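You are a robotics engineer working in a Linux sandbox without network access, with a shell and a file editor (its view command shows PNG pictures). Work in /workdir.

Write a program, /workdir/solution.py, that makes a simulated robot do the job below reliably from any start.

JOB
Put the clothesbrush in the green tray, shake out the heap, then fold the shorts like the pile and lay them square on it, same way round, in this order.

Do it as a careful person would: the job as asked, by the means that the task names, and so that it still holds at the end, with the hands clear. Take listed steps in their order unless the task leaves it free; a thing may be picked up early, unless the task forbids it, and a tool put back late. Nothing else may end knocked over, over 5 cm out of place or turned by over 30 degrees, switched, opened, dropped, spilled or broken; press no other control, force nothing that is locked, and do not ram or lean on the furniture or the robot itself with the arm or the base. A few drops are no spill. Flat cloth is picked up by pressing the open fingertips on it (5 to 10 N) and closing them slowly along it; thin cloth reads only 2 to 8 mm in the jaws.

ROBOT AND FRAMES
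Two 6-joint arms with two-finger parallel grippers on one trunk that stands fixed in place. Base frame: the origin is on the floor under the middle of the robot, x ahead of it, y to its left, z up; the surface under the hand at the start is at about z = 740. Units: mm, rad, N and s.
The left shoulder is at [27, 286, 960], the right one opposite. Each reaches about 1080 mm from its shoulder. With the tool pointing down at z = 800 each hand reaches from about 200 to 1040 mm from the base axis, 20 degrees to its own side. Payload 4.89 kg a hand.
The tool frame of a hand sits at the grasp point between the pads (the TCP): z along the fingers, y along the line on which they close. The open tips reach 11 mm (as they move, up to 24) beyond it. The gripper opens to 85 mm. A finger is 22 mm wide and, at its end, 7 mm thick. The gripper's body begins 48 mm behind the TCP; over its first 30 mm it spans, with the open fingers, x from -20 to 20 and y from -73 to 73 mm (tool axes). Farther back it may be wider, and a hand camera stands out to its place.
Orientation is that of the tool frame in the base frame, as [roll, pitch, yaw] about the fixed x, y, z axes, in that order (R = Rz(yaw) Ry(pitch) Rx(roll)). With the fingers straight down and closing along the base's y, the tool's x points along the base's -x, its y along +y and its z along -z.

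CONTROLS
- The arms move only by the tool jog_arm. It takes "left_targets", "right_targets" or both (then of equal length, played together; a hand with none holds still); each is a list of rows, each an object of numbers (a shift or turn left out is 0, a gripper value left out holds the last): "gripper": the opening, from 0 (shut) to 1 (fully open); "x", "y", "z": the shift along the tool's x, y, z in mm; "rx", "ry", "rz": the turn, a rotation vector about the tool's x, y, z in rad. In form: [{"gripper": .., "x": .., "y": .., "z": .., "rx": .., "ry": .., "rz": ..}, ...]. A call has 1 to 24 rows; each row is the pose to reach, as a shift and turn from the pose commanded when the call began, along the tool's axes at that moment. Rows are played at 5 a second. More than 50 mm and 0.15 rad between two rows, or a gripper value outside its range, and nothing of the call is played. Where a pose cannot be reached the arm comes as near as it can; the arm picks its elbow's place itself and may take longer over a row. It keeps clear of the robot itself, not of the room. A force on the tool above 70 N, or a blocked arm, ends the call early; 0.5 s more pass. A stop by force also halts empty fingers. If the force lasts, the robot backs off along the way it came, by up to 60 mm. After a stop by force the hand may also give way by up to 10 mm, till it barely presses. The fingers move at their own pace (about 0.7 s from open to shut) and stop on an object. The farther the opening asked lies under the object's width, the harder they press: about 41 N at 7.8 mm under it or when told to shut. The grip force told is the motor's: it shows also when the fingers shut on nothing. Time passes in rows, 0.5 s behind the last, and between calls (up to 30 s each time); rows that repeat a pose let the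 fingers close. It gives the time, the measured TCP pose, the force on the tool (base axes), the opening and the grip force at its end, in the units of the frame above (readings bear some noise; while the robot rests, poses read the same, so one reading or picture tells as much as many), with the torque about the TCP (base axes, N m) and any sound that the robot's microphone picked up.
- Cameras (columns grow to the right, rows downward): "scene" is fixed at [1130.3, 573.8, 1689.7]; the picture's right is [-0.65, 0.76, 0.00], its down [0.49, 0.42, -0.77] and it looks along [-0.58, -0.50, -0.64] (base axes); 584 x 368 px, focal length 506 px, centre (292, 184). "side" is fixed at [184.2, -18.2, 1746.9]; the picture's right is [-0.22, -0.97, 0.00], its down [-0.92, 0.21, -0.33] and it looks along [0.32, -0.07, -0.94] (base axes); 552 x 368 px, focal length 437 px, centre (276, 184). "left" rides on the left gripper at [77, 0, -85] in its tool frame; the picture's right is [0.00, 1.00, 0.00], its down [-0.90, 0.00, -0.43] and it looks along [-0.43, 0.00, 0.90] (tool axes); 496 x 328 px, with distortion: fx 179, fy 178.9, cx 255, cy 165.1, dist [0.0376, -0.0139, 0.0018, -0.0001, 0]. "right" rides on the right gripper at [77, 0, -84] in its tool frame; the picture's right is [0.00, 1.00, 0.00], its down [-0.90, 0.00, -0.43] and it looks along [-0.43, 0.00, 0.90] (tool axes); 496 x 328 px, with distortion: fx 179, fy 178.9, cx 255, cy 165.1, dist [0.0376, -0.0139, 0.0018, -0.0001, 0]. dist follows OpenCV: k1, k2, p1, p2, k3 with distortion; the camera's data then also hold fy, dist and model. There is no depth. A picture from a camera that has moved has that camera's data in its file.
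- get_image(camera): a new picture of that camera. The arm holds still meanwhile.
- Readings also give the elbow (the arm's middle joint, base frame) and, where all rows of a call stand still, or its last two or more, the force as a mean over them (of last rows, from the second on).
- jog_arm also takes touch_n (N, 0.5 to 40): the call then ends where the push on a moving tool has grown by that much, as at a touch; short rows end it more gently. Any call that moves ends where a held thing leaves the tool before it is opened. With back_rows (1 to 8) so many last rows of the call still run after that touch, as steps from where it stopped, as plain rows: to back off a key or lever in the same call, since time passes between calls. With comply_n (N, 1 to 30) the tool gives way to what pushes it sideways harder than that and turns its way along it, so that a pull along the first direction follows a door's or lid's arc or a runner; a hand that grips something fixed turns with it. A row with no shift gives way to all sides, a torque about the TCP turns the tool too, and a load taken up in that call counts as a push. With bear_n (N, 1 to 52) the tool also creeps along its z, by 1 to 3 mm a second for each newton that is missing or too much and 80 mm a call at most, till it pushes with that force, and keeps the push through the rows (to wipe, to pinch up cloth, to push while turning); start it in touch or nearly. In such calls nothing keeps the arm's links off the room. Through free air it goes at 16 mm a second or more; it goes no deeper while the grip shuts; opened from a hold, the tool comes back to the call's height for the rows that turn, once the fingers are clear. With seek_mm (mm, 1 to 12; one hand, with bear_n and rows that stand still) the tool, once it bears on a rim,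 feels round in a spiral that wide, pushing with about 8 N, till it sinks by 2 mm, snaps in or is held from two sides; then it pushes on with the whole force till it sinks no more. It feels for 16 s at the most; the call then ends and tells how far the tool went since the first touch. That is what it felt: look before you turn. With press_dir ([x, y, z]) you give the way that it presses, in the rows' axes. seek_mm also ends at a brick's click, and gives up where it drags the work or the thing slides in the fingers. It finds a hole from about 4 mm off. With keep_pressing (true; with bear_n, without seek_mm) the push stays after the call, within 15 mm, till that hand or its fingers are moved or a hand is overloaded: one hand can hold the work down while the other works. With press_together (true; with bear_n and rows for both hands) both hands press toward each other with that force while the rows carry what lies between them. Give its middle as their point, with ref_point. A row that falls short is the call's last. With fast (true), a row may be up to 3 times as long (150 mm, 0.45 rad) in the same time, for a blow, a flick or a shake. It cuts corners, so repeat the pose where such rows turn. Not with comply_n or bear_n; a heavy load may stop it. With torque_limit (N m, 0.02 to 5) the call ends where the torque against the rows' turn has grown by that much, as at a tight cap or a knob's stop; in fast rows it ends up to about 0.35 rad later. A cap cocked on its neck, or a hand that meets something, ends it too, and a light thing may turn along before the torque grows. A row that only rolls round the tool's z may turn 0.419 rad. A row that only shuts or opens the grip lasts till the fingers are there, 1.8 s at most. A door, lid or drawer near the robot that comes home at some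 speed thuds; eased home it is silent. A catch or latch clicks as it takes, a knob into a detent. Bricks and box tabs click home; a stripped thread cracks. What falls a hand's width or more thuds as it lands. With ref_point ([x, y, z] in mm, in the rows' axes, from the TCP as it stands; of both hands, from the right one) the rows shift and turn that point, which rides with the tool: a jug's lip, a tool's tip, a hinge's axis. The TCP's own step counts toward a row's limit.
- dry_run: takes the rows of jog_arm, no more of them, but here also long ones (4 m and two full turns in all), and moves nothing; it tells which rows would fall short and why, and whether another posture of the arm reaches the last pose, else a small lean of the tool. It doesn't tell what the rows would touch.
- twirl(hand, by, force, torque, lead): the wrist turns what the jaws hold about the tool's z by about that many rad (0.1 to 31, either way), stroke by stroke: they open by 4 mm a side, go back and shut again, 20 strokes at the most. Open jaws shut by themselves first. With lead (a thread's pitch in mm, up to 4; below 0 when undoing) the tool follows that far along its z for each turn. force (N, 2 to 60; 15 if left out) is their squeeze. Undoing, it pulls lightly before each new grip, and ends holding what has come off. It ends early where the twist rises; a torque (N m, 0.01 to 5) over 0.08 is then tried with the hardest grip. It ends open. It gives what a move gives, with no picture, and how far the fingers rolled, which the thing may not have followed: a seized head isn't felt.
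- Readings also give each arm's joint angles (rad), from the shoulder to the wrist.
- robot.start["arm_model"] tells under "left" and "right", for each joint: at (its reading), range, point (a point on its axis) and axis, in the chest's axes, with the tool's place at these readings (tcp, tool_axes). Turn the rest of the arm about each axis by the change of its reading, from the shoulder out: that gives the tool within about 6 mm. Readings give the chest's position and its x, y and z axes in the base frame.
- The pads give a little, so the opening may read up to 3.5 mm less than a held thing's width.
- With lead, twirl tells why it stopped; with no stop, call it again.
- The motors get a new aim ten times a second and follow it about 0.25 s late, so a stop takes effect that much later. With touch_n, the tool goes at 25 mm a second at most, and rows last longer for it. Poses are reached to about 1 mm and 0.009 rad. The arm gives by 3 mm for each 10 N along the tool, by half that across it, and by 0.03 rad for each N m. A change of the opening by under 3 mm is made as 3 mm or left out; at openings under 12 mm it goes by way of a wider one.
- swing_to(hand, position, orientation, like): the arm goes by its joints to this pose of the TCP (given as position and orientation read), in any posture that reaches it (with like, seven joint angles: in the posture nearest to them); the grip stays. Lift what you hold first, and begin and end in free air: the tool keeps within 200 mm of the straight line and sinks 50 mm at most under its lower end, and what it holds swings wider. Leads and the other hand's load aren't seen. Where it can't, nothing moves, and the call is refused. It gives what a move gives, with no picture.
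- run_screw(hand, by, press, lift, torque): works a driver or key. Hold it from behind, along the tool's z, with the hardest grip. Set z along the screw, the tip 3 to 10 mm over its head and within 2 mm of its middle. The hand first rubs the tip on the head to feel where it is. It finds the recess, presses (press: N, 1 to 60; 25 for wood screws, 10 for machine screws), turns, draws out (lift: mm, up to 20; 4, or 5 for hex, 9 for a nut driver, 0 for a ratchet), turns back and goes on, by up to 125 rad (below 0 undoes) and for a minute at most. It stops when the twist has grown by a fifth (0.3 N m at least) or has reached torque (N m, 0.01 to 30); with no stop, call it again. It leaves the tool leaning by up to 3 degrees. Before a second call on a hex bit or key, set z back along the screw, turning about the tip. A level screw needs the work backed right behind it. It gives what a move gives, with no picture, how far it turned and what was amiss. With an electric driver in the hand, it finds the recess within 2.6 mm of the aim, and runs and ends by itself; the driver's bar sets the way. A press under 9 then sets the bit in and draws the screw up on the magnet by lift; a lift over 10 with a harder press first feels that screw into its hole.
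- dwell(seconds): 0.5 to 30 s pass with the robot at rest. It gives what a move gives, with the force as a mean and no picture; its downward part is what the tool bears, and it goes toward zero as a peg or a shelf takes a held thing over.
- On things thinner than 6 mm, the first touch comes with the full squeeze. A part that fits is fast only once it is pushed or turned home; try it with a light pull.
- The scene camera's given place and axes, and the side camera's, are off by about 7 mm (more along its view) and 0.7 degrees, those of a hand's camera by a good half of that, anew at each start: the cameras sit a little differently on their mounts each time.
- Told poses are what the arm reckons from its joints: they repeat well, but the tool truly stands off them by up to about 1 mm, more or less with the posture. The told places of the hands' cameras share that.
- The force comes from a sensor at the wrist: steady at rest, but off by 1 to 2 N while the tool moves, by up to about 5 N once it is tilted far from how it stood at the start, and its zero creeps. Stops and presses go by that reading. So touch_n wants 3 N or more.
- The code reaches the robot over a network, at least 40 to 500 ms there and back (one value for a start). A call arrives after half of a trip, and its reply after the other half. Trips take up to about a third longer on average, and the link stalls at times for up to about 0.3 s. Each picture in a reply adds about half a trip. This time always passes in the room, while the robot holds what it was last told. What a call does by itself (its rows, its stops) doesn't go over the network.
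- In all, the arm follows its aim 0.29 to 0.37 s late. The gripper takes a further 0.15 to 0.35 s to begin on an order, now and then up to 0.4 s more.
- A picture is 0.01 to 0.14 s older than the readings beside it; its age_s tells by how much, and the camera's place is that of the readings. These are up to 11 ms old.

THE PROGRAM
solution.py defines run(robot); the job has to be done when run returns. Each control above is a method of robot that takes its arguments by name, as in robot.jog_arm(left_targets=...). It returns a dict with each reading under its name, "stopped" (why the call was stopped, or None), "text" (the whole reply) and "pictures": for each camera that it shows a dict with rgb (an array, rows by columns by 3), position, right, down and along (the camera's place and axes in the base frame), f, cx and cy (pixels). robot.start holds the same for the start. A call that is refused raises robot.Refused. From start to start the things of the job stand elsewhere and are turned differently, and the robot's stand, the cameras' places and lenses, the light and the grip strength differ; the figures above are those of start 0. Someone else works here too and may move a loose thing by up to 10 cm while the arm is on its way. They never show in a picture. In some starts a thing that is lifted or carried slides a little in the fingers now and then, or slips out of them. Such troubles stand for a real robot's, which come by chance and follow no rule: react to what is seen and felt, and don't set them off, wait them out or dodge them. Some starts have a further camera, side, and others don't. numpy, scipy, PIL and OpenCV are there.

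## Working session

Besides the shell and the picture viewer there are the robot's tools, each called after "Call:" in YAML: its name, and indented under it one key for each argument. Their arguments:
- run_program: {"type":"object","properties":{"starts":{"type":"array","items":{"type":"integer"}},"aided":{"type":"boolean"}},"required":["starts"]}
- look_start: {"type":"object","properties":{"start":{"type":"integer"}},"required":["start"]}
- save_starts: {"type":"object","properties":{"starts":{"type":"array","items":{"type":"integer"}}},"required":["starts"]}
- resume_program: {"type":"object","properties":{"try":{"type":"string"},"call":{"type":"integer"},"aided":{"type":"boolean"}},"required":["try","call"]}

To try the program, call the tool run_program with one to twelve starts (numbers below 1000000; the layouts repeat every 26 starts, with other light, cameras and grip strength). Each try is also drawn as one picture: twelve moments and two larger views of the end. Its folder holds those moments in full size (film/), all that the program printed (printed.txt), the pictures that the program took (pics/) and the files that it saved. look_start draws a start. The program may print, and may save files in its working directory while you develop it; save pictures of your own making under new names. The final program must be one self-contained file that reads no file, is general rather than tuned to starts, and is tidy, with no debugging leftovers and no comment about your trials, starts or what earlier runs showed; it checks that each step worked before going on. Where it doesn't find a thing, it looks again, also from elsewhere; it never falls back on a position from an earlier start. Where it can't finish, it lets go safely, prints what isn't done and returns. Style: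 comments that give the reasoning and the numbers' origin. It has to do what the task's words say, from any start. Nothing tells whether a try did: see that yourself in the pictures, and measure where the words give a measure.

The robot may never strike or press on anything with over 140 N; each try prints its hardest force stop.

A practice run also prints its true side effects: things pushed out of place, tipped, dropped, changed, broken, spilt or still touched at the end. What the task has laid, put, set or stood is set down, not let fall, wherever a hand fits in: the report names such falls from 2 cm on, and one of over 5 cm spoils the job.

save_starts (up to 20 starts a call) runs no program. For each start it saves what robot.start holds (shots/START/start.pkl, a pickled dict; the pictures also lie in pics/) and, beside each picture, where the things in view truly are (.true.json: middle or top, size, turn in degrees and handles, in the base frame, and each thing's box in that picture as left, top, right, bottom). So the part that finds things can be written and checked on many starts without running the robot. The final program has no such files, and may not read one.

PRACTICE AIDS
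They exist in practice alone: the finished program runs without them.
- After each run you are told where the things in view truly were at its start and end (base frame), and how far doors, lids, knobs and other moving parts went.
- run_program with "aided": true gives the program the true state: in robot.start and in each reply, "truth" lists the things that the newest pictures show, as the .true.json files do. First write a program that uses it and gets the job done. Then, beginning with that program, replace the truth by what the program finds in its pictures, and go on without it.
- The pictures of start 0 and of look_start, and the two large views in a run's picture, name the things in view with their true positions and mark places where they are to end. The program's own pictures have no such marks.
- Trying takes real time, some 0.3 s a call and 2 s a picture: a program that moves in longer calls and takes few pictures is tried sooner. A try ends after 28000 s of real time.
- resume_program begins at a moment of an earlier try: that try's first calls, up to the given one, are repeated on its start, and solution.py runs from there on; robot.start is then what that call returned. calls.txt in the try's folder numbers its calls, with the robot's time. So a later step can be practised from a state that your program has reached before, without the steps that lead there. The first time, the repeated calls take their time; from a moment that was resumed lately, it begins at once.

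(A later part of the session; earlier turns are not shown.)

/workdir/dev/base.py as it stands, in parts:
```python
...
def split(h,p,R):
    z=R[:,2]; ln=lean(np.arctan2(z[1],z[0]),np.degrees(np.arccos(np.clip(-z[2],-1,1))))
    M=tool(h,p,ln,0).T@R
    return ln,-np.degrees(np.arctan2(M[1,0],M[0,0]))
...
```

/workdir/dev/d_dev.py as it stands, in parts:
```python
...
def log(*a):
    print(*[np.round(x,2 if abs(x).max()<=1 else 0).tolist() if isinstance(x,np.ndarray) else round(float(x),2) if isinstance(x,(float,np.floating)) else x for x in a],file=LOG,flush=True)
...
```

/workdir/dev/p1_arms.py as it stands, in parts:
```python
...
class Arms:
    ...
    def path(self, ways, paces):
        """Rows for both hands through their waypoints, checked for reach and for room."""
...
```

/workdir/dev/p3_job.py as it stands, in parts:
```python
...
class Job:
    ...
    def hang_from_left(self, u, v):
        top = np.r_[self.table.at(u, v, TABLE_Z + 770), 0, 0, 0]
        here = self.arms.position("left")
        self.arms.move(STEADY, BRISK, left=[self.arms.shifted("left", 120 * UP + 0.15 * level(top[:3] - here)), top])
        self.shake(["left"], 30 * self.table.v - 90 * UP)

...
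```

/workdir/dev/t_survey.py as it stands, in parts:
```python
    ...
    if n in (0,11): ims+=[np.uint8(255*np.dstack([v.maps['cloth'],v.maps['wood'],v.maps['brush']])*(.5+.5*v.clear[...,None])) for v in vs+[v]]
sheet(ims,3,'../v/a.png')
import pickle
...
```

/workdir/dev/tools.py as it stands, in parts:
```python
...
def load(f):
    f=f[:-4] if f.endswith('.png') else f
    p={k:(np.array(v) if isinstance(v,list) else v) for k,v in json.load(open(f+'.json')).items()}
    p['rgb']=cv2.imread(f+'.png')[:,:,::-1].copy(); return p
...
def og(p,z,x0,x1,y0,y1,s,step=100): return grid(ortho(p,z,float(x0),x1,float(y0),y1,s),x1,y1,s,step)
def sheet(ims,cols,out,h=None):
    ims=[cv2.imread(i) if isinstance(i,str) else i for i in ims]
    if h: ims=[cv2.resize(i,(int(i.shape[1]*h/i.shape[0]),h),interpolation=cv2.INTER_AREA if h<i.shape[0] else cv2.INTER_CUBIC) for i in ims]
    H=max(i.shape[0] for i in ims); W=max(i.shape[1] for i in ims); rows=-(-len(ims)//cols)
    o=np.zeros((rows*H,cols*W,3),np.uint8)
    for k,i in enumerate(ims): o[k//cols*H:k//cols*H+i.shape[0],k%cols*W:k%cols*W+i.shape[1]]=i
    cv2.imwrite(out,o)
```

Call:
run_program:
  starts: [0,2,8,17,22,5,7,14,20,9,11,24]
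  aided: true

```text
start 0: the program crashed; ended at 79 s after 31 calls; force stops 0; side effects: work shorts is still touched; picture: runs/011_start0/film.png
truly, at the start (base frame, mm): clothesbrush middle [715.0, -83.0, 757.0], turned 73.0 degrees; brush tray top [411.0, -414.0, 744.0], turned 93.0 degrees; blue work shorts middle [562.0, 197.0, 773.0], its own corners (two of the hem, then the upper outer ends) [[514.0, 176.0, 742.0], [627.0, 167.0, 741.0], [616.0, 162.0, 769.0], [571.0, 134.0, 742.0]], the middle of its top edge [655.0, 209.0, 788.0], 21% lying open; folded blue shorts middle [481.0, -135.0, 773.0], turned 90.0 degrees; folded blue shorts middle [490.0, -133.0, 757.0], turned 88.0 degrees; plywood board middle [478.0, -140.0, 744.0], turned 89.0 degrees; green tray middle [411.0, -414.0, 751.0], turned 93.0 degrees
truly, at the end (base frame, mm): clothesbrush middle [407.0, -405.0, 761.0], turned -1.0 degrees; brush tray top [411.0, -412.0, 744.0], turned 93.0 degrees; blue work shorts middle [432.0, 332.0, 927.0], its own corners (two of the hem, then the upper outer ends) [[561.0, 372.0, 741.0], [452.0, 347.0, 869.0], [494.0, 338.0, 1113.0], [364.0, 245.0, 813.0]], the middle of its top edge [425.0, 303.0, 970.0], 11% lying open
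Traceback (most recent call last):
  File "solution.py", line 715, in run
    job.lay_by_hems()
    ~~~~~~~~~~~~~~~^^
  File "solution.py", line 619, in lay_by_hems
    self.arms.move(STEADY, right=self.arms.shifted("right", 200 * UP))
    ~~~~~~~~~~~~~~^^^^^^^^^^^^^^^^^^^^^^^^^^^^^^^^^^^^^^^^^^^^^^^^^^^^
  File "solution.py", line 222, in move
    rows = self.path(ways, paces)
  File "solution.py", line 214, in path
    raise Trouble(f"the arms would meet near {bodies[0][-1, :3].round()} {bodies[1][-1, :3].round()}")
<run_path>.Trouble: the arms would meet near [ 455.  334. 1173.] [605. 360. 879.]

start 2: the program crashed; ended at 183 s after 63 calls; force stops 0; side effects: work shorts is still touched; picture: runs/011_start2/film.png
truly, at the start (base frame, mm): clothesbrush middle [863.0, -130.0, 757.0], turned 89.0 degrees; brush tray top [617.0, -463.0, 744.0], turned 87.0 degrees; blue work shorts middle [712.0, 147.0, 773.0], its own corners (two of the hem, then the upper outer ends) [[664.0, 126.0, 742.0], [777.0, 117.0, 741.0], [766.0, 112.0, 769.0], [721.0, 84.0, 742.0]], the middle of its top edge [805.0, 159.0, 788.0], 21% lying open; folded blue shorts middle [641.0, -182.0, 773.0], turned 88.0 degrees; folded blue shorts middle [649.0, -184.0, 757.0], turned 85.0 degrees; green tray middle [617.0, -463.0, 751.0], turned 87.0 degrees; plywood board middle [637.0, -187.0, 744.0], turned 86.0 degrees
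truly, at the end (base frame, mm): clothesbrush middle [612.0, -459.0, 761.0], turned -3.0 degrees; brush tray top [617.0, -463.0, 744.0], turned 87.0 degrees; blue work shorts middle [552.0, 256.0, 722.0], its own corners (two of the hem, then the upper outer ends) [[383.0, 205.0, 579.0], [837.0, 280.0, 764.0], [537.0, 83.0, 741.0], [432.0, 316.0, 571.0]], the middle of its top edge [435.0, 180.0, 700.0], 38% lying open
Traceback (most recent call last):
  File "solution.py", line 722, in run
    job.stack(waist, corners, job.look_at("left", waist.at(-160, 80, TABLE_Z), 520))
    ~~~~~~~~~^^^^^^^^^^^^^^^^^^^^^^^^^^^^^^^^^^^^^^^^^^^^^^^^^^^^^^^^^^^^^^^^^^^^^^^
  File "solution.py", line 684, in stack
    self.pinch({h: (point, rot)}, width)
    ~~~~~~~~~~^^^^^^^^^^^^^^^^^^^^^^^^^^
  File "solution.py", line 519, in pinch
    self.arms.move(BRISK, STEADY, grip={h: width for h in grips},
    ~~~~~~~~~~~~~~^^^^^^^^^^^^^^^^^^^^^^^^^^^^^^^^^^^^^^^^^^^^^^^
  File "solution.py", line 222, in move
    rows = self.path(ways, paces)
  File "solution.py", line 214, in path
    raise Trouble(f"the arms would meet near {bodies[0][-1, :3].round()} {bodies[1][-1, :3].round()}")
<run_path>.Trouble: the arms would meet near [863. 280. 846.] [820. 254. 768.]

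start 8: the program crashed; ended at 79 s after 31 calls; force stops 0; side effects: work shorts is still touched; picture: runs/011_start8/film.png
truly, at the start (base frame, mm): clothesbrush middle [716.0, 100.0, 757.0], turned 78.0 degrees; brush tray top [441.0, -223.0, 744.0], turned 74.0 degrees; blue work shorts middle [562.0, 348.0, 773.0], its own corners (two of the hem, then the upper outer ends) [[514.0, 326.0, 742.0], [627.0, 317.0, 741.0], [616.0, 312.0, 769.0], [570.0, 285.0, 742.0]], the middle of its top edge [655.0, 359.0, 788.0], 21% lying open; folded blue shorts middle [473.0, 55.0, 773.0], turned 91.0 degrees; folded blue shorts middle [481.0, 57.0, 757.0], turned 89.0 degrees; plywood board middle [469.0, 49.0, 744.0], turned 90.0 degrees; green tray middle [441.0, -223.0, 751.0], turned 74.0 degrees
truly, at the end (base frame, mm): clothesbrush middle [435.0, -213.0, 761.0], turned -22.0 degrees; brush tray top [442.0, -222.0, 744.0], turned 74.0 degrees; blue work shorts middle [443.0, 464.0, 935.0], its own corners (two of the hem, then the upper outer ends) [[475.0, 483.0, 742.0], [423.0, 482.0, 865.0], [510.0, 416.0, 1077.0], [464.0, 496.0, 807.0]], the middle of its top edge [487.0, 462.0, 982.0], 10% lying open; plywood board middle [469.0, 49.0, 744.0], turned 90.0 degrees; folded blue shorts middle [473.0, 55.0, 773.0], turned 91.0 degrees; folded blue shorts middle [481.0, 57.0, 757.0], turned 89.0 degrees
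Traceback (most recent call last):
  File "solution.py", line 715, in run
    job.lay_by_hems()
    ~~~~~~~~~~~~~~~^^
  File "solution.py", line 619, in lay_by_hems
    self.arms.move(STEADY, right=self.arms.shifted("right", 200 * UP))
    ~~~~~~~~~~~~~~^^^^^^^^^^^^^^^^^^^^^^^^^^^^^^^^^^^^^^^^^^^^^^^^^^^^
  File "solution.py", line 222, in move
    rows = self.path(ways, paces)
  File "solution.py", line 214, in path
    raise Trouble(f"the arms would meet near {bodies[0][-1, :3].round()} {bodies[1][-1, :3].round()}")
<run_path>.Trouble: the arms would meet near [ 475.  426. 1172.] [531. 434. 959.]

start 17: the program crashed; ended at 172 s after 63 calls; force stops 0; side effects: work shorts is still touched; picture: runs/011_start17/film.png
truly, at the start (base frame, mm): clothesbrush middle [861.0, 15.0, 757.0], turned 68.0 degrees; brush tray top [629.0, -305.0, 744.0], turned 90.0 degrees; blue work shorts middle [712.0, 297.0, 773.0], its own corners (two of the hem, then the upper outer ends) [[664.0, 276.0, 742.0], [777.0, 267.0, 741.0], [766.0, 262.0, 769.0], [721.0, 234.0, 742.0]], the middle of its top edge [805.0, 309.0, 788.0], 21% lying open; folded blue shorts middle [626.0, -61.0, 773.0], turned 92.0 degrees; folded blue shorts middle [634.0, -59.0, 757.0], turned 90.0 degrees; plywood board middle [622.0, -66.0, 744.0], turned 91.0 degrees; green tray middle [629.0, -305.0, 751.0], turned 90.0 degrees
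truly, at the end (base frame, mm): clothesbrush middle [625.0, -308.0, 761.0], turned -1.0 degrees; brush tray top [629.0, -305.0, 744.0], turned 90.0 degrees; blue work shorts middle [794.0, 159.0, 758.0], its own corners (two of the hem, then the upper outer ends) [[821.0, 40.0, 760.0], [932.0, 268.0, 744.0], [600.0, 316.0, 750.0], [679.0, 15.0, 802.0]], the middle of its top edge [603.0, 130.0, 742.0], 43% lying open; folded blue shorts middle [630.0, -60.0, 773.0], turned 93.0 degrees; folded blue shorts middle [637.0, -59.0, 757.0], turned 91.0 degrees; plywood board middle [623.0, -66.0, 744.0], turned 91.0 degrees; green tray middle [629.0, -305.0, 751.0], turned 90.0 degrees
solution.py:433: RuntimeWarning: Mean of empty slice.
  return tip, unit(patch[np.linalg.norm(patch - tip, axis=1) < 60].mean(0) - tip)
  ret = um.true_divide(
Traceback (most recent call last):
  File "solution.py", line 722, in run
    job.stack(waist, corners, job.look_at("left", waist.at(-160, 80, TABLE_Z), 520))
    ~~~~~~~~~^^^^^^^^^^^^^^^^^^^^^^^^^^^^^^^^^^^^^^^^^^^^^^^^^^^^^^^^^^^^^^^^^^^^^^^
  File "solution.py", line 684, in stack
    self.pinch({h: (point, rot)}, width)
    ~~~~~~~~~~^^^^^^^^^^^^^^^^^^^^^^^^^^
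  File "solution.py", line 519, in pinch
    self.arms.move(BRISK, STEADY, grip={h: width for h in grips},
    ~~~~~~~~~~~~~~^^^^^^^^^^^^^^^^^^^^^^^^^^^^^^^^^^^^^^^^^^^^^^^
  File "solution.py", line 222, in move
    rows = self.path(ways, paces)
  File "solution.py", line 214, in path
    raise Trouble(f"the arms would meet near {bodies[0][-1, :3].round()} {bodies[1][-1, :3].round()}")
<run_path>.Trouble: the arms would meet near [949.  38. 878.] [893. -14. 770.]

start 22: the program crashed; ended at 66 s after 29 calls; force stops 0; side effects: work shorts is still touched; picture: runs/011_start22/film.png
truly, at the start (base frame, mm): clothesbrush middle [768.0, -105.0, 757.0], turned 90.0 degrees; brush tray top [539.0, -402.0, 744.0], turned 72.0 degrees; blue work shorts middle [612.0, 197.0, 773.0], its own corners (two of the hem, then the upper outer ends) [[564.0, 176.0, 742.0], [677.0, 167.0, 741.0], [666.0, 162.0, 769.0], [621.0, 134.0, 742.0]], the middle of its top edge [705.0, 209.0, 788.0], 21% lying open; folded blue shorts middle [547.0, -120.0, 773.0], turned 85.0 degrees; folded blue shorts middle [554.0, -126.0, 757.0], turned 82.0 degrees; green tray middle [539.0, -402.0, 751.0], turned 72.0 degrees; plywood board middle [542.0, -125.0, 744.0], turned 84.0 degrees
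truly, at the end (base frame, mm): clothesbrush middle [541.0, -403.0, 761.0], turned -18.0 degrees; brush tray top [539.0, -402.0, 744.0], turned 72.0 degrees; blue work shorts middle [498.0, 322.0, 931.0], its own corners (two of the hem, then the upper outer ends) [[575.0, 356.0, 742.0], [513.0, 296.0, 875.0], [547.0, 291.0, 1042.0], [495.0, 241.0, 783.0]], the middle of its top edge [552.0, 287.0, 945.0], 11% lying open; folded blue shorts middle [547.0, -120.0, 773.0], turned 85.0 degrees
Traceback (most recent call last):
  File "solution.py", line 714, in run
    job.find_second_corner()
    ~~~~~~~~~~~~~~~~~~~~~~^^
  File "solution.py", line 602, in find_second_corner
    self.take_tip("right", patch, tip, inward)
    ~~~~~~~~~~~~~^^^^^^^^^^^^^^^^^^^^^^^^^^^^^
  File "solution.py", line 561, in take_tip
    self.pinch({hand: (point, rot)}, 55, slack)
    ~~~~~~~~~~^^^^^^^^^^^^^^^^^^^^^^^^^^^^^^^^^
  File "solution.py", line 519, in pinch
    self.arms.move(BRISK, STEADY, grip={h: width for h in grips},
    ~~~~~~~~~~~~~~^^^^^^^^^^^^^^^^^^^^^^^^^^^^^^^^^^^^^^^^^^^^^^^
  File "solution.py", line 222, in move
    rows = self.path(ways, paces)
  File "solution.py", line 214, in path
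    raise Trouble(f"the arms would meet near {bodies[0][-1, :3].round()} {bodies[1][-1, :3].round()}")
<run_path>.Trouble: the arms would meet near [ 507.  327. 1171.] [617. 371. 844.]

start 5: the program crashed; ended at 64 s after 29 calls; force stops 0; side effects: work shorts is still touched; picture: runs/011_start5/film.png
truly, at the start (base frame, mm): clothesbrush middle [812.0, -51.0, 757.0], turned 104.0 degrees; brush tray top [593.0, -349.0, 744.0], turned 85.0 degrees; blue work shorts middle [659.0, 211.0, 773.0], its own corners (two of the hem, then the upper outer ends) [[650.0, 158.0, 741.0], [767.0, 163.0, 741.0], [781.0, 272.0, 743.0], [632.0, 299.0, 743.0]], the middle of its top edge [737.0, 227.0, 741.0], 18% lying open; green tray middle [593.0, -349.0, 751.0], turned 85.0 degrees; folded blue shorts middle [589.0, -93.0, 773.0], turned 94.0 degrees; folded blue shorts middle [596.0, -93.0, 757.0], turned 91.0 degrees; plywood board middle [585.0, -99.0, 744.0], turned 93.0 degrees
truly, at the end (base frame, mm): clothesbrush middle [591.0, -347.0, 761.0], turned -5.0 degrees; brush tray top [593.0, -349.0, 744.0], turned 85.0 degrees; blue work shorts middle [520.0, 272.0, 950.0], its own corners (two of the hem, then the upper outer ends) [[545.0, 238.0, 742.0], [557.0, 244.0, 1054.0], [616.0, 288.0, 948.0], [542.0, 289.0, 741.0]], the middle of its top edge [495.0, 361.0, 858.0], 11% lying open; folded blue shorts middle [589.0, -93.0, 773.0], turned 94.0 degrees; folded blue shorts middle [596.0, -93.0, 757.0], turned 91.0 degrees; plywood board middle [585.0, -99.0, 744.0], turned 93.0 degrees
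Traceback (most recent call last):
  File "solution.py", line 714, in run
    job.find_second_corner()
    ~~~~~~~~~~~~~~~~~~~~~~^^
  File "solution.py", line 599, in find_second_corner
    patch = cloth_patch([view], land, 300, TABLE_Z + 6, self.off_pile)
  File "solution.py", line 425, in cloth_patch
    raise Trouble("the shorts are not in view")
<run_path>.Trouble: the shorts are not in view

start 7: the program crashed; ended at 79 s after 29 calls; force stops 0; side effects: work shorts is still touched; picture: runs/011_start7/film.png
truly, at the start (base frame, mm): clothesbrush middle [857.0, 26.0, 757.0], turned 89.0 degrees; brush tray top [609.0, -279.0, 744.0], turned 86.0 degrees; blue work shorts middle [709.0, 361.0, 773.0], its own corners (two of the hem, then the upper outer ends) [[700.0, 308.0, 741.0], [817.0, 313.0, 741.0], [831.0, 422.0, 743.0], [682.0, 449.0, 743.0]], the middle of its top edge [787.0, 377.0, 741.0], 18% lying open; folded blue shorts middle [648.0, 12.0, 773.0], turned 90.0 degrees; folded blue shorts middle [656.0, 13.0, 757.0], turned 87.0 degrees; plywood board middle [644.0, 6.0, 744.0], turned 89.0 degrees; green tray middle [609.0, -279.0, 751.0], turned 86.0 degrees
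truly, at the end (base frame, mm): clothesbrush middle [610.0, -287.0, 761.0], turned -4.0 degrees; brush tray top [609.0, -279.0, 744.0], turned 86.0 degrees; blue work shorts middle [887.0, 388.0, 899.0], its own corners (two of the hem, then the upper outer ends) [[973.0, 361.0, 940.0], [920.0, 432.0, 741.0], [877.0, 357.0, 744.0], [862.0, 334.0, 751.0]], the middle of its top edge [933.0, 399.0, 769.0], 9% lying open; folded blue shorts middle [648.0, 12.0, 773.0], turned 90.0 degrees; folded blue shorts middle [656.0, 13.0, 757.0], turned 87.0 degrees; plywood board middle [644.0, 6.0, 744.0], turned 89.0 degrees
Traceback (most recent call last):
  File "solution.py", line 714, in run
    job.find_second_corner()
    ~~~~~~~~~~~~~~~~~~~~~~^^
  File "solution.py", line 599, in find_second_corner
    patch = cloth_patch([view], land, 300, TABLE_Z + 6, self.off_pile)
  File "solution.py", line 425, in cloth_patch
    raise Trouble("the shorts are not in view")
<run_path>.Trouble: the shorts are not in view

start 14: the program crashed; ended at 112 s after 44 calls; force stops 0; side effects: work shorts is still touched; picture: runs/011_start14/film.png
truly, at the start (base frame, mm): clothesbrush middle [712.0, -119.0, 757.0], turned 95.0 degrees; brush tray top [447.0, -485.0, 744.0], turned 76.0 degrees; blue work shorts middle [577.0, 159.0, 773.0], its own corners (two of the hem, then the upper outer ends) [[586.0, 211.0, 741.0], [469.0, 206.0, 741.0], [455.0, 98.0, 743.0], [604.0, 71.0, 743.0]], the middle of its top edge [499.0, 143.0, 741.0], 18% lying open; folded blue shorts middle [493.0, -197.0, 773.0], turned 87.0 degrees; folded blue shorts middle [502.0, -200.0, 757.0], turned 84.0 degrees; plywood board middle [489.0, -203.0, 744.0], turned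 86.0 degrees; green tray middle [447.0, -485.0, 751.0], turned 76.0 degrees
truly, at the end (base frame, mm): clothesbrush middle [447.0, -476.0, 761.0], turned -15.0 degrees; brush tray top [448.0, -483.0, 744.0], turned 76.0 degrees; blue work shorts middle [476.0, -2.0, 776.0], its own corners (two of the hem, then the upper outer ends) [[288.0, 279.0, 716.0], [309.0, -265.0, 783.0], [690.0, -166.0, 758.0], [646.0, 140.0, 880.0]], the middle of its top edge [673.0, 1.0, 779.0], 64% lying open; folded blue shorts middle [492.0, -197.0, 773.0], turned 87.0 degrees; folded blue shorts middle [502.0, -200.0, 757.0], turned 84.0 degrees; plywood board middle [489.0, -202.0, 744.0], turned 86.0 degrees; green tray middle [448.0, -483.0, 751.0], turned 76.0 degrees
Traceback (most recent call last):
  File "solution.py", line 719, in run
    job.spread(lane, corners, waist)
    ~~~~~~~~~~^^^^^^^^^^^^^^^^^^^^^^
  File "solution.py", line 645, in spread
    self.arms.move(STEADY, BRISK, **together([{h: self.arms.shifted(h, 100 * UP - 40 * lane.u) for h in HANDS},
    ~~~~~~~~~~~~~~^^^^^^^^^^^^^^^^^^^^^^^^^^^^^^^^^^^^^^^^^^^^^^^^^^^^^^^^^^^^^^^^^^^^^^^^^^^^^^^^^^^^^^^^^^^^^
  File "solution.py", line 232, in move
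    if self.call(**targets, **options):
       ~~~~~~~~~^^^^^^^^^^^^^^^^^^^^^^
  File "solution.py", line 190, in call
    raise Slipped(stopped)
<run_path>.Slipped: stopped in row 4 (right hand): the held thing left the tool; the commanded pose is now the measured one

start 20: the program crashed; ended at 125 s after 44 calls; force stops 0; side effects: work shorts is still touched; picture: runs/011_start20/film.png
truly, at the start (base frame, mm): clothesbrush middle [858.0, -106.0, 757.0], turned 95.0 degrees; brush tray top [638.0, -457.0, 744.0], turned 127.0 degrees; blue work shorts middle [709.0, 211.0, 773.0], its own corners (two of the hem, then the upper outer ends) [[700.0, 158.0, 741.0], [817.0, 163.0, 741.0], [831.0, 272.0, 743.0], [682.0, 299.0, 743.0]], the middle of its top edge [787.0, 227.0, 741.0], 18% lying open; folded blue shorts middle [641.0, -118.0, 773.0], turned 89.0 degrees; folded blue shorts middle [650.0, -118.0, 757.0], turned 87.0 degrees; plywood board middle [637.0, -123.0, 744.0], turned 88.0 degrees; green tray middle [638.0, -457.0, 751.0], turned 127.0 degrees
truly, at the end (base frame, mm): clothesbrush middle [630.0, -446.0, 761.0], turned 37.0 degrees; brush tray top [636.0, -453.0, 744.0], turned 127.0 degrees; blue work shorts middle [655.0, -7.0, 908.0], its own corners (two of the hem, then the upper outer ends) [[663.0, -57.0, 1286.0], [535.0, -179.0, 797.0], [778.0, 130.0, 749.0], [707.0, -115.0, 844.0]], the middle of its top edge [775.0, 13.0, 776.0], 27% lying open
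Traceback (most recent call last):
  File "solution.py", line 719, in run
    job.spread(lane, corners, waist)
    ~~~~~~~~~~^^^^^^^^^^^^^^^^^^^^^^
  File "solution.py", line 645, in spread
    self.arms.move(STEADY, BRISK, **together([{h: self.arms.shifted(h, 100 * UP - 40 * lane.u) for h in HANDS},
    ~~~~~~~~~~~~~~^^^^^^^^^^^^^^^^^^^^^^^^^^^^^^^^^^^^^^^^^^^^^^^^^^^^^^^^^^^^^^^^^^^^^^^^^^^^^^^^^^^^^^^^^^^^^
  File "solution.py", line 232, in move
    if self.call(**targets, **options):
       ~~~~~~~~~^^^^^^^^^^^^^^^^^^^^^^
  File "solution.py", line 190, in call
    raise Slipped(stopped)
<run_path>.Slipped: stopped in row 10 (left hand): the held thing left the tool; the commanded pose is now the measured one

start 9: the program ran to its end; ended at 190 s after 78 calls; force stops 0; side effects: none; picture: runs/011_start9/film.png
truly, at the start (base frame, mm): clothesbrush middle [863.0, 7.0, 757.0], turned 87.0 degrees; brush tray top [633.0, -327.0, 744.0], turned 115.0 degrees; blue work shorts middle [697.0, 399.0, 740.0], its own corners (two of the hem, then the upper outer ends) [[892.0, 174.0, 742.0], [897.0, 188.0, 748.0], [450.0, 397.0, 752.0], [449.0, 393.0, 745.0]], the middle of its top edge [490.0, 537.0, 666.0], 49% lying open; green tray middle [633.0, -327.0, 751.0], turned 115.0 degrees; folded blue shorts middle [647.0, -42.0, 773.0], turned 91.0 degrees; folded blue shorts middle [655.0, -40.0, 757.0], turned 89.0 degrees; plywood board middle [643.0, -48.0, 744.0], turned 90.0 degrees
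truly, at the end (base frame, mm): clothesbrush middle [938.0, -76.0, 757.0], turned 72.0 degrees; brush tray top [633.0, -327.0, 744.0], turned 115.0 degrees; blue work shorts middle [645.0, -130.0, 800.0], its own corners (two of the hem, then the upper outer ends) [[667.0, -100.0, 782.0], [598.0, -145.0, 783.0], [755.0, -147.0, 784.0], [562.0, -56.0, 818.0]], the middle of its top edge [661.0, -117.0, 807.0], 22% lying open; folded blue shorts middle [647.0, -42.0, 773.0], turned 91.0 degrees; folded blue shorts middle [655.0, -40.0, 757.0], turned 89.0 degrees; plywood board middle [644.0, -48.0, 744.0], turned 90.0 degrees

start 11: the program crashed; ended at 32 s after 15 calls; force stops 0; side effects: none; picture: runs/011_start11/film.png
truly, at the start (base frame, mm): clothesbrush middle [780.0, -10.0, 757.0], turned 115.0 degrees; brush tray top [517.0, -404.0, 744.0], turned 76.0 degrees; blue work shorts middle [594.0, 352.0, 743.0], its own corners (two of the hem, then the upper outer ends) [[866.0, 230.0, 742.0], [864.0, 240.0, 748.0], [371.0, 246.0, 751.0], [372.0, 242.0, 745.0]], the middle of its top edge [328.0, 436.0, 741.0], 50% lying open; folded blue shorts middle [545.0, -103.0, 773.0], turned 95.0 degrees; folded blue shorts middle [552.0, -104.0, 757.0], turned 92.0 degrees; green tray middle [517.0, -404.0, 751.0], turned 76.0 degrees; plywood board middle [542.0, -108.0, 744.0], turned 94.0 degrees
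truly, at the end (base frame, mm): clothesbrush middle [519.0, -406.0, 761.0], turned 164.0 degrees; brush tray top [517.0, -404.0, 744.0], turned 76.0 degrees; blue work shorts middle [609.0, 324.0, 747.0], its own corners (two of the hem, then the upper outer ends) [[866.0, 231.0, 742.0], [848.0, 232.0, 745.0], [463.0, 177.0, 741.0], [386.0, 230.0, 745.0]], the middle of its top edge [416.0, 266.0, 762.0], 45% lying open
Traceback (most recent call last):
  File "solution.py", line 713, in run
    job.find_hem_corner()
    ~~~~~~~~~~~~~~~~~~~^^
  File "solution.py", line 578, in find_hem_corner
    self.hang_from_left(330, self.strip)
    ~~~~~~~~~~~~~~~~~~~^^^^^^^^^^^^^^^^^
  File "solution.py", line 566, in hang_from_left
    self.arms.move(STEADY, BRISK, left=[self.arms.shifted("left", 120 * UP + 0.15 * level(top[:3] - here)), top])
    ~~~~~~~~~~~~~~^^^^^^^^^^^^^^^^^^^^^^^^^^^^^^^^^^^^^^^^^^^^^^^^^^^^^^^^^^^^^^^^^^^^^^^^^^^^^^^^^^^^^^^^^^^^^^^
  File "solution.py", line 232, in move
    if self.call(**targets, **options):
       ~~~~~~~~~^^^^^^^^^^^^^^^^^^^^^^
  File "solution.py", line 190, in call
    raise Slipped(stopped)
<run_path>.Slipped: stopped in row 8 (left hand): the held thing left the tool; the commanded pose is now the measured one

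start 24: the program crashed; ended at 70 s after 29 calls; force stops 0; side effects: work shorts is still touched; picture: runs/011_start24/film.png
truly, at the start (base frame, mm): clothesbrush middle [698.0, -114.0, 757.0], turned 90.0 degrees; brush tray top [422.0, -475.0, 744.0], turned 98.0 degrees; blue work shorts middle [544.0, 242.0, 741.0], its own corners (two of the hem, then the upper outer ends) [[745.0, 23.0, 742.0], [749.0, 34.0, 748.0], [298.0, 233.0, 751.0], [296.0, 228.0, 745.0]], the middle of its top edge [332.0, 390.0, 682.0], 50% lying open; folded blue shorts middle [490.0, -198.0, 773.0], turned 94.0 degrees; folded blue shorts middle [497.0, -198.0, 757.0], turned 91.0 degrees; plywood board middle [486.0, -204.0, 744.0], turned 93.0 degrees; green tray middle [422.0, -475.0, 751.0], turned 98.0 degrees
truly, at the end (base frame, mm): clothesbrush middle [421.0, -471.0, 761.0], turned 5.0 degrees; brush tray top [422.0, -475.0, 744.0], turned 98.0 degrees; blue work shorts middle [449.0, 253.0, 937.0], its own corners (two of the hem, then the upper outer ends) [[520.0, 270.0, 937.0], [525.0, 255.0, 961.0], [480.0, 285.0, 741.0], [506.0, 231.0, 742.0]], the middle of its top edge [524.0, 292.0, 741.0], 9% lying open
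Traceback (most recent call last):
  File "solution.py", line 714, in run
    job.find_second_corner()
    ~~~~~~~~~~~~~~~~~~~~~~^^
  File "solution.py", line 599, in find_second_corner
    patch = cloth_patch([view], land, 300, TABLE_Z + 6, self.off_pile)
  File "solution.py", line 425, in cloth_patch
    raise Trouble("the shorts are not in view")
<run_path>.Trouble: the shorts are not in view
```

```bash
cd /workdir; cat > dev/lg.sh <<'E'
#!/bin/bash
# lg.sh RUN pattern starts...
r=$1; p=$2; shift; shift
for s in "$@"; do echo "== $s"; grep -E "$p" /workdir/runs/${r}_start$s/log.txt | sed -e 's/\.0\b//g' -e "s/[(),']//g" -e 's/  */ /g' | cut -c1-190; done
E
chmod +x dev/lg.sh; dev/lg.sh 011 . 2 | head -40; dev/lg.sh 011 'hang|TRUE|tip' 0 5 7 24 | grep -v brush | sed 's/wall.*//'
```

```text
== 2
variant 1 {across: 1 across2: 0 bite: 45 62 edge: 0 arc: 150 spreads: 1}
pile [639 -181 0] -3.79 0.77 table [449 -169 0] 0.21 510
brush [863 -127 0] -91.03 0.63 0.81 tray [615 -459 0] -2.86 0.78
 TRUE clothesbrush [863 -130 757] 89
brush t=12 wall=13 l [380 470 1180] [0.4 0 0] 85.3 r [863 -126 769] [-0.2 -0.1 0.1] 39.7
heap tip [573 32 752] [0.7 0.71 0]
 TRUE [[664 126 742] [777 117 741] [766 112 769] [721 84 742] [805 159 788]] open 0.21 top 849
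pinched left t=30 wall=70 l [591 46 767] [0.3 -0.8 6.5] 4.3 r [380 -471 1180] [-0.1 0.3 -0.5] 85.3
hang 1 t=37 wall=149 l [782 172 1506] [1.2 2.4 -2.5] 3.5 r [381 -471 1180] [-0.4 0 -0.2] 85.3
 TRUE [[781 150 1306] [720 275 964] [868 185 1121] [756 109 1427] [823 123 1297]] open 0.13 top 1538
trail tip [885 262 746] [-0.98 -0.18 0]
 TRUE [[655 160 741] [661 223 742] [833 153 745] [571 101 743] [733 142 741]] open 0.23 top 827
pinched left t=54 wall=264 l [864 258 767] [0.4 -1.7 6.4] 7.3 r [380 -470 1180] [0.1 0.5 0] 85.3
hang 2 t=61 wall=318 l [814 106 1505] [0.6 2.3 -3] 6.8 r [380 -470 1180] [0.2 0.2 0] 85.3
 TRUE [[830 182 901] [853 99 1190] [870 41 1447] [729 99 1116] [778 60 1281]] open 0.13 top 1519
land [908 76 740] [-0.94 0.34 0] second tip [778 120 746] [-0.77 0.64 0]
 TRUE [[719 146 741] [602 161 885] [628 132 1119] [482 171 820] [520 137 988]] open 0.18 top 1181
pinched right t=82 wall=468 l [606 183 1181] [0.3 -0.2 -1.7] 6.8 r [762 136 769] [-0.3 0 7.3] 2.4
hem hold t=90 wall=532 l [699 320 1341] [0.5 -5 -1.8] 6.8 r [752 -174 1342] [0.3 5.5 -0.5] 2.4
 TRUE [[736 -170 1275] [602 297 1043] [634 325 1259] [690 117 1034] [716 259 1143]] open 0.25 top 1343
waist [653 284 744] [685 -15 744] 300.89
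 TRUE [[556 -197 783] [645 272 742] [453 310 741] [727 121 772] [605 240 753]] open 0.49 top 825
pinched left t=111 wall=647 l [638 263 770] [-0.2 -0.2 7.1] 3.2 r [666 3 774] [1.1 3.5 1.6] 55.1
pinched right t=120 wall=709 l [638 263 770] [0 -0.3 6.8] 3.2 r [667 1 767] [-0.8 -0.7 6] 0
stretched 177 t=127 wall=749 l [627 248 1331] [0.5 -2.3 -3.2] 2.7 r [668 -120 1330] [0.2 0.6 0.3] 0
waist hold t=131 wall=768 l [627 248 1330] [0.4 -1.3 -3.1] 3.2 r [668 -119 1330] [-0.1 0.6 0.5] 0
 TRUE [[534 210 742] [611 228 1304] [738 213 917] [696 364 728] [669 215 809]] open 0.15 top 1330
waist [855 279 744] [858 200 744] 79.26
 TRUE [[386 203 575] [833 251 777] [506 86 741] [433 325 568] [433 183 689]] open 0.39 top 789
pinched left t=156 wall=860 l [833 209 770] [0.8 2 6.6] 6.5 r [382 -472 1179] [-0.1 0.2 -0.4] 85.3
band [1 45] [3 -26] was [0 40]
 TRUE [[-472 -23 578] [-25 32 760] [-325 -144 741] [-420 90 569] [-424 -44 700]] open 0.39 top 793
pinched right t=181 wall=933 l [791 432 949] [0.1 0 -0.3] 84.8 r [824 248 770] [-2.2 1 7.2] 7.3
== 0
heap tip [426 87 752] [0.73 0.69 0]
 TRUE [[514 176 742] [627 167 741] [616 162 769] [571 134 742] [655 209 788]] open 0.21 top 849
hang 1 t=36 
 TRUE [[600 218 1284] [598 276 945] [698 193 1108] [578 218 1419] [652 146 1286]] open 0.1 top 1534
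trail tip [738 301 746] [-0.98 -0.18 0]
 TRUE [[452 230 741] [603 282 741] [692 194 749] [437 160 742] [565 182 742]] open 0.22 top 822
hang 2 t=59 
 TRUE [[712 378 915] [711 264 1189] [719 195 1452] [605 230 1116] [660 210 1283]] open 0.14 top 1517
land [758 217 740] [-0.94 0.35 0] second tip [620 342 746] [-0.84 0.54 0]
 TRUE [[567 374 741] [484 333 875] [503 316 1120] [380 258 810] [441 262 976]] open 0.13 top 1185
== 5
heap tip [550 249 752] [0.82 -0.58 0]
 TRUE [[650 158 741] [767 163 741] [781 272 743] [632 299 743] [737 227 741]] open 0.18 top 863
hang 1 t=34 
 TRUE [[708 234 1409] [787 259 990] [688 354 1061] [724 197 1283] [757 298 1185]] open 0.11 top 1527
trail tip [857 238 746] [-1 -0 0]
 TRUE [[492 268 741] [701 205 741] [686 340 741] [606 246 741] [755 277 767]] open 0.26 top 824
hang 2 t=57 
 TRUE [[679 250 975] [804 182 1364] [825 285 1265] [787 291 1045] [693 298 1170]] open 0.13 top 1522
== 7
heap tip [600 395 752] [0.84 -0.54 0]
 TRUE [[700 308 741] [817 313 741] [831 422 743] [682 449 743] [787 377 741]] open 0.18 top 863
hang 1 t=40 
 TRUE [[776 331 1410] [843 446 1306] [841 415 1293] [785 358 1277] [863 401 1323]] open 0.1 top 1555
trail tip [730 328 746] [-1 -0.05 0]
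 TRUE [[564 324 745] [600 454 741] [615 425 741] [584 355 741] [652 401 741]] open 0.14 top 866
hang 2 t=69 
 TRUE [[998 211 1279] [859 213 1024] [869 137 1031] [937 117 1071] [913 210 1091]] open 0.1 top 1527
== 24
heap tip [734 32 752] [-0.52 0.86 0]
 TRUE [[745 23 742] [749 34 748] [298 233 751] [296 228 745] [332 390 682]] open 0.5 top 753
hang 1 t=36 
 TRUE [[737 19 742] [738 28 748] [298 234 751] [297 230 745] [335 392 682]] open 0.49 top 753
trail tip [786 272 746] [-0.95 -0.3 0]
 TRUE [[737 19 742] [738 28 748] [298 234 751] [297 230 745] [335 392 682]] open 0.49 top 753
hang 2 t=62 
 TRUE [[774 174 1271] [769 155 1293] [597 214 1041] [624 177 1029] [734 227 1051]] open 0.09 top 1517
```

```bash
cd /workdir/dev; ls ../runs/011_start2/pics/*.png | xargs -n1 basename | tr '\n' ' '; cat > hv.py <<'E'
import sys
from tools import *
# hv.py RUN start:idx,idx ... -> ortho of the idx-th hand pictures (after the start's), centred on what the camera looks at
ims=[]; S=float(os.environ.get('S',1.6)); R=float(os.environ.get('R',300))
for a in sys.argv[2:]:
    n,idx=a.split(':'); d=f'../runs/{sys.argv[1]}_start{n}/pics/'
    fs=[f for f in sorted(glob.glob(d+'*.png')) if '/000_' not in f and ('left' in f or 'right' in f)]
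    for i in idx.split(','):
        if int(i)>=len(fs): continue
        p=load(fs[int(i)]); a=p['along']-.3*p['down']; c=p['position']+a*(745-p['position'][2])/a[2]
        im=og(p,float(os.environ.get('Z',746)),c[0]-R,c[0]+R,c[1]-R,c[1]+R,S); cv2.putText(im,n+' '+os.path.basename(fs[int(i)]),(5,im.shape[0]-8),0,.5,(0,0,255),1); ims.append(im)
sheet(ims,int(os.environ.get('C',4)),'../v/a.png')
E
python3 hv.py 011 2:3,4,5,6 5:3,4,5 14:6 20:3,4,5,6
```

```text
000_left.png 000_right.png 000_scene.png 000_side.png 002_left.png 003_right.png 006_right.png 015_left.png 022_scene.png 027_left.png 034_scene.png 038_right.png 046_scene.png 052_left.png 063_scene.png 069_left.png 079_left.png 
```

View /workdir/v/a.png

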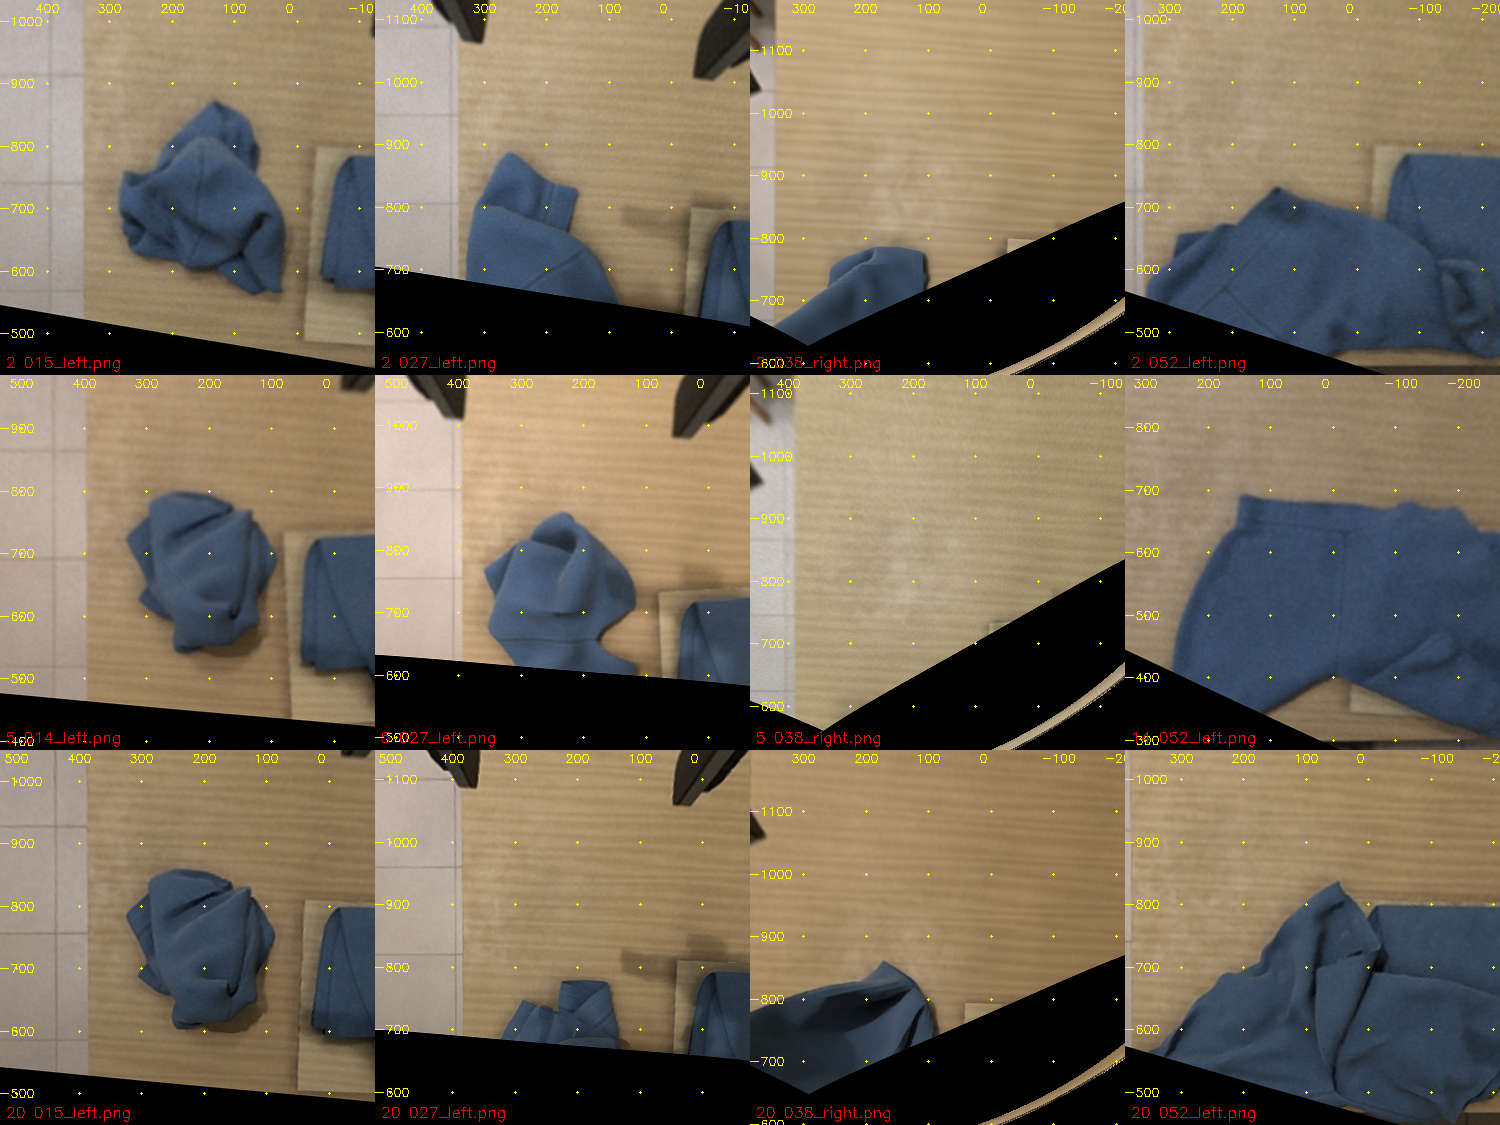

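```bash
cd /workdir; dev/lg.sh 011 'pinched|stopped|waist|stretched' 14 20 17 9 11 | sed 's/wall=[0-9]*//'; dev/lg.sh 011 'TRUE|hem hold|band|brush' 17 9| sed 's/wall.*//' | tail -32
```

```text
== 14
pinched left t=26  l [514 65 770] [-0.6 -0.1 8.2] 7.2 r [380 -470 1180] [-0.3 -0.4 -0.1] 85.2
pinched left t=51  l [717 233 766] [-0.7 -0.8 6.9] 4 r [380 -470 1180] [-0.3 -0.3 0] 85.2
pinched right t=71  l [456 278 1180] [0.2 0.2 -1.2] 3.6 r [797 250 767] [-0.3 2.4 6.1] 6.8
waist [687 146 744] [663 -201 744] 347.56
pinched left t=98  l [668 128 767] [-0.9 -0.1 6.6] 4.4 r [646 -179 776] [0.4 -1.7 5.2] 58
pinched right t=110  l [668 128 767] [-0.8 -0.3 6.5] 4.4 r [647 -179 776] [1.5 0.5 6.8] 26.4
stopped: stopped in row 4 right hand: the held thing left the tool; the commanded pose is now the measured one
== 20
pinched left t=28  l [630 230 781] [-1 1.5 7] 12.8 r [380 -469 1179] [0 0.4 0] 85.2
pinched left t=56  l [756 186 768] [-1.8 0.3 6.8] 7.5 r [380 -470 1180] [0.2 0.1 -0.2] 85.2
pinched right t=83  l [700 298 1180] [0.5 -0.2 -2.4] 6 r [815 144 768] [0.5 0.7 7.2] 8.5
waist [571 335 744] [832 53 744] 384.13
pinched left t=114  l [571 316 766] [0.2 -2.7 7.3] 8.5 r [813 54 772] [0 0.5 0.1] 55.2
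pinched right t=122  l [571 316 766] [0.6 -3.2 6.8] 8.5 r [812 55 766] [-1.2 1 6.7] 4.5
stopped: stopped in row 10 left hand: the held thing left the tool; the commanded pose is now the measured one
== 17
pinched left t=28  l [591 198 769] [0.7 0.3 8.5] 5.5 r [380 -469 1180] [0.2 0 -0.2] 85.1
pinched left t=52  l [879 387 766] [0.6 -1.6 7.3] 9.2 r [380 -471 1180] [0.4 -0.3 0.3] 85.1
pinched right t=75  l [736 347 1180] [-0.1 0 -2.3] 8.9 r [726 251 768] [0 -1.2 7.1] 9.6
waist [774 304 744] [461 -145 744] 548.09
pinched left t=104  l [749 299 767] [0.5 -1.2 6] 8.1 r [454 -120 773] [-2.3 0.7 2.2] 55.9
pinched right t=113  l [749 299 767] [0.7 -1.3 5.8] 7.8 r [454 -120 766] [-4.9 -0.6 7.3] 1.5
stretched 177 t=118  l [653 281 1330] [-1.4 -0.5 -3.4] 3 r [644 -89 1331] [0.2 1 -0.4] 1.5
waist hold t=123  l [653 282 1331] [-1.8 0 -3.1] 3 r [644 -89 1331] [-0.1 0.5 -0.6] 1.5
waist [921 282 744] [747 129 744] 231.43
pinched left t=148  l [738 153 770] [-1.9 -0.2 6.6] 7.8 r [380 -471 1180] [0.2 0 0.3] 85.1
pinched right t=169  l [996 93 949] [-1 -0.4 -1.2] 85.1 r [892 -21 771] [2 0.8 6.7] 4.1
== 9
pinched left t=30  l [873 210 769] [0.5 2 7.5] 4.4 r [381 -469 1181] [0.1 -0.2 0] 85.2
pinched left t=52  l [962 369 766] [0.8 -1.8 7] 4.4 r [380 -470 1180] [0.1 0.3 -0.3] 85.2
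pinched right t=72  l [852 384 1181] [0.3 -0.7 -2.6] 4.4 r [843 209 768] [-0.6 0.3 7.5] 6
waist [599 419 744] [777 162 744] 312.26
pinched left t=103  l [592 393 770] [-1.7 -0.2 7.4] 7.6 r [750 165 770] [0.1 0.4 -0.2] 54.8
pinched right t=112  l [592 393 770] [-0.8 0.3 7.2] 7.6 r [751 165 768] [0.3 -1.6 7.3] 6.8
stopped: stopped in row 2 left hand: the force on the tool changed by as much as was asked; the commanded pose now li
stretched 143 t=118  l [653 245 1329] [-0.3 -2.8 -1.5] 4 r [650 -56 1327] [-1.2 1.6 0.2] 4.8
waist hold t=121  l [652 245 1329] [-0.3 -2.6 -2.2] 4 r [648 -55 1328] [-1.3 2.7 -0.2] 4.8
waist [958 253 744] [900 -54 744] 311.65
pinched left t=140  l [878 -38 772] [-0.6 2.6 9.8] 12 r [380 -471 1180] [-0.1 0 -0.4] 85.2
pinched right t=159  l [920 399 948] [0.3 0.4 -1] 85.2 r [897 154 776] [-3.4 1.2 8.6] 7.6
pinched left t=167  l [914 215 780] [-3.5 0.1 10.7] 8.8 r [897 153 782] [-1.6 0.1 4.9] 3.2
stopped: stopped in row 1 left hand: the force on the tool changed by as much as was asked; the commanded pose now li
stretched 33 t=173  l [593 -71 1308] [-0.7 -2.6 -2.7] 4 r [595 -151 1311] [-1.1 1.6 1.7] 2.8
waist laid t=184  l [542 -78 824] [1.3 0.7 -1.4] 4 r [542 -147 825] [-2.3 0.1 3.6] 2.8
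== 11
pinched left t=30  l [416 266 770] [-0.9 2.1 8] 8.1 r [380 -470 1180] [-0.3 -0.1 -0.4] 85.3
stopped: stopped in row 8 left hand: the held thing left the tool; the commanded pose is now the measured one
 TRUE [[618 296 741] [739 376 741] [856 309 766] [627 163 742] [725 285 759]] open 0.25 top 822
 TRUE [[878 314 910] [930 126 1176] [863 111 1437] [867 155 1118] [870 188 1290]] open 0.15 top 1522
 TRUE [[757 348 741] [780 304 844] [718 302 1118] [738 339 815] [729 379 990]] open 0.12 top 1197
hem hold t=84 
 TRUE [[765 -173 1198] [692 311 1009] [742 295 1311] [757 48 1163] [752 217 1212]] open 0.22 top 1355
 TRUE [[570 -149 808] [776 298 749] [490 394 786] [614 116 785] [556 266 772]] open 0.58 top 818
 TRUE [[666 -85 1166] [672 260 1328] [739 223 878] [672 -99 1002] [715 41 908]] open 0.2 top 1336
 TRUE [[743 -57 786] [929 273 742] [453 224 748] [573 -122 799] [477 33 760]] open 0.55 top 812
band [251 -103] [232 -127] was [0 116]
 TRUE [[108 -144 745] [17 114 743] [-237 -103 750] [17 -258 801] [-115 -227 742]] open 0.44 top 810
== 9
brush [862 12 0] -93.24 0.57 0.7 tray [633 -326 0] 25.24 0.77
 TRUE clothesbrush [863 7 757] 87
brush t=10 
 TRUE [[892 174 742] [897 188 748] [450 397 752] [449 393 745] [490 537 666]] open 0.49 top 753
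 TRUE [[872 303 778] [822 310 1506] [876 365 1042] [716 217 820] [829 190 963]] open 0.12 top 1506
 TRUE [[845 424 742] [585 361 754] [906 365 803] [872 180 743] [926 180 790]] open 0.33 top 805
 TRUE [[952 127 1346] [888 149 907] [894 172 929] [876 242 1050] [880 241 1027]] open 0.1 top 1511
 TRUE [[867 353 1031] [867 201 742] [857 248 741] [795 425 742] [831 338 741]] open 0.14 top 1185
hem hold t=79 
 TRUE [[778 280 1192] [741 -161 1280] [742 -173 1154] [931 107 1057] [785 -3 1086]] open 0.24 top 1342
 TRUE [[615 364 772] [461 -97 754] [578 -120 783] [786 172 743] [686 27 784]] open 0.46 top 803
 TRUE [[649 266 1350] [628 114 771] [791 82 1009] [644 -19 1319] [695 31 1170]] open 0.14 top 1350
 TRUE [[960 250 750] [427 139 603] [569 84 781] [911 -18 757] [753 28 784]] open 0.57 top 802
band [-3 143] [-13 19] was [-0 156]
 TRUE [[5 143 747] [-485 -135 641] [-322 -34 772] [8 101 743] [-161 61 764]] open 0.43 top 804
band hold t=176 
 TRUE [[691 -112 950] [571 -163 787] [662 -147 1004] [656 -86 1283] [585 -124 1174]] open 0.11 top 1333
 TRUE [[24 10 782] [-46 -34 783] [105 -37 784] [247 23 993] [136 -9 891]] open 0.27 top 1042
 TRUE [[24 10 782] [-46 -34 782] [107 -38 784] [-46 29 850] [19 -8 808]] open 0.22 top 865
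 TRUE [[24 -48 782] [-46 -91 783] [111 -97 784] [-80 -2 818] [17 -65 807]] open 0.22 top 860
 TRUE [[24 -48 782] [-46 -91 783] [111 -97 784] [-80 -2 818] [17 -65 807]] open 0.22 top 860
```

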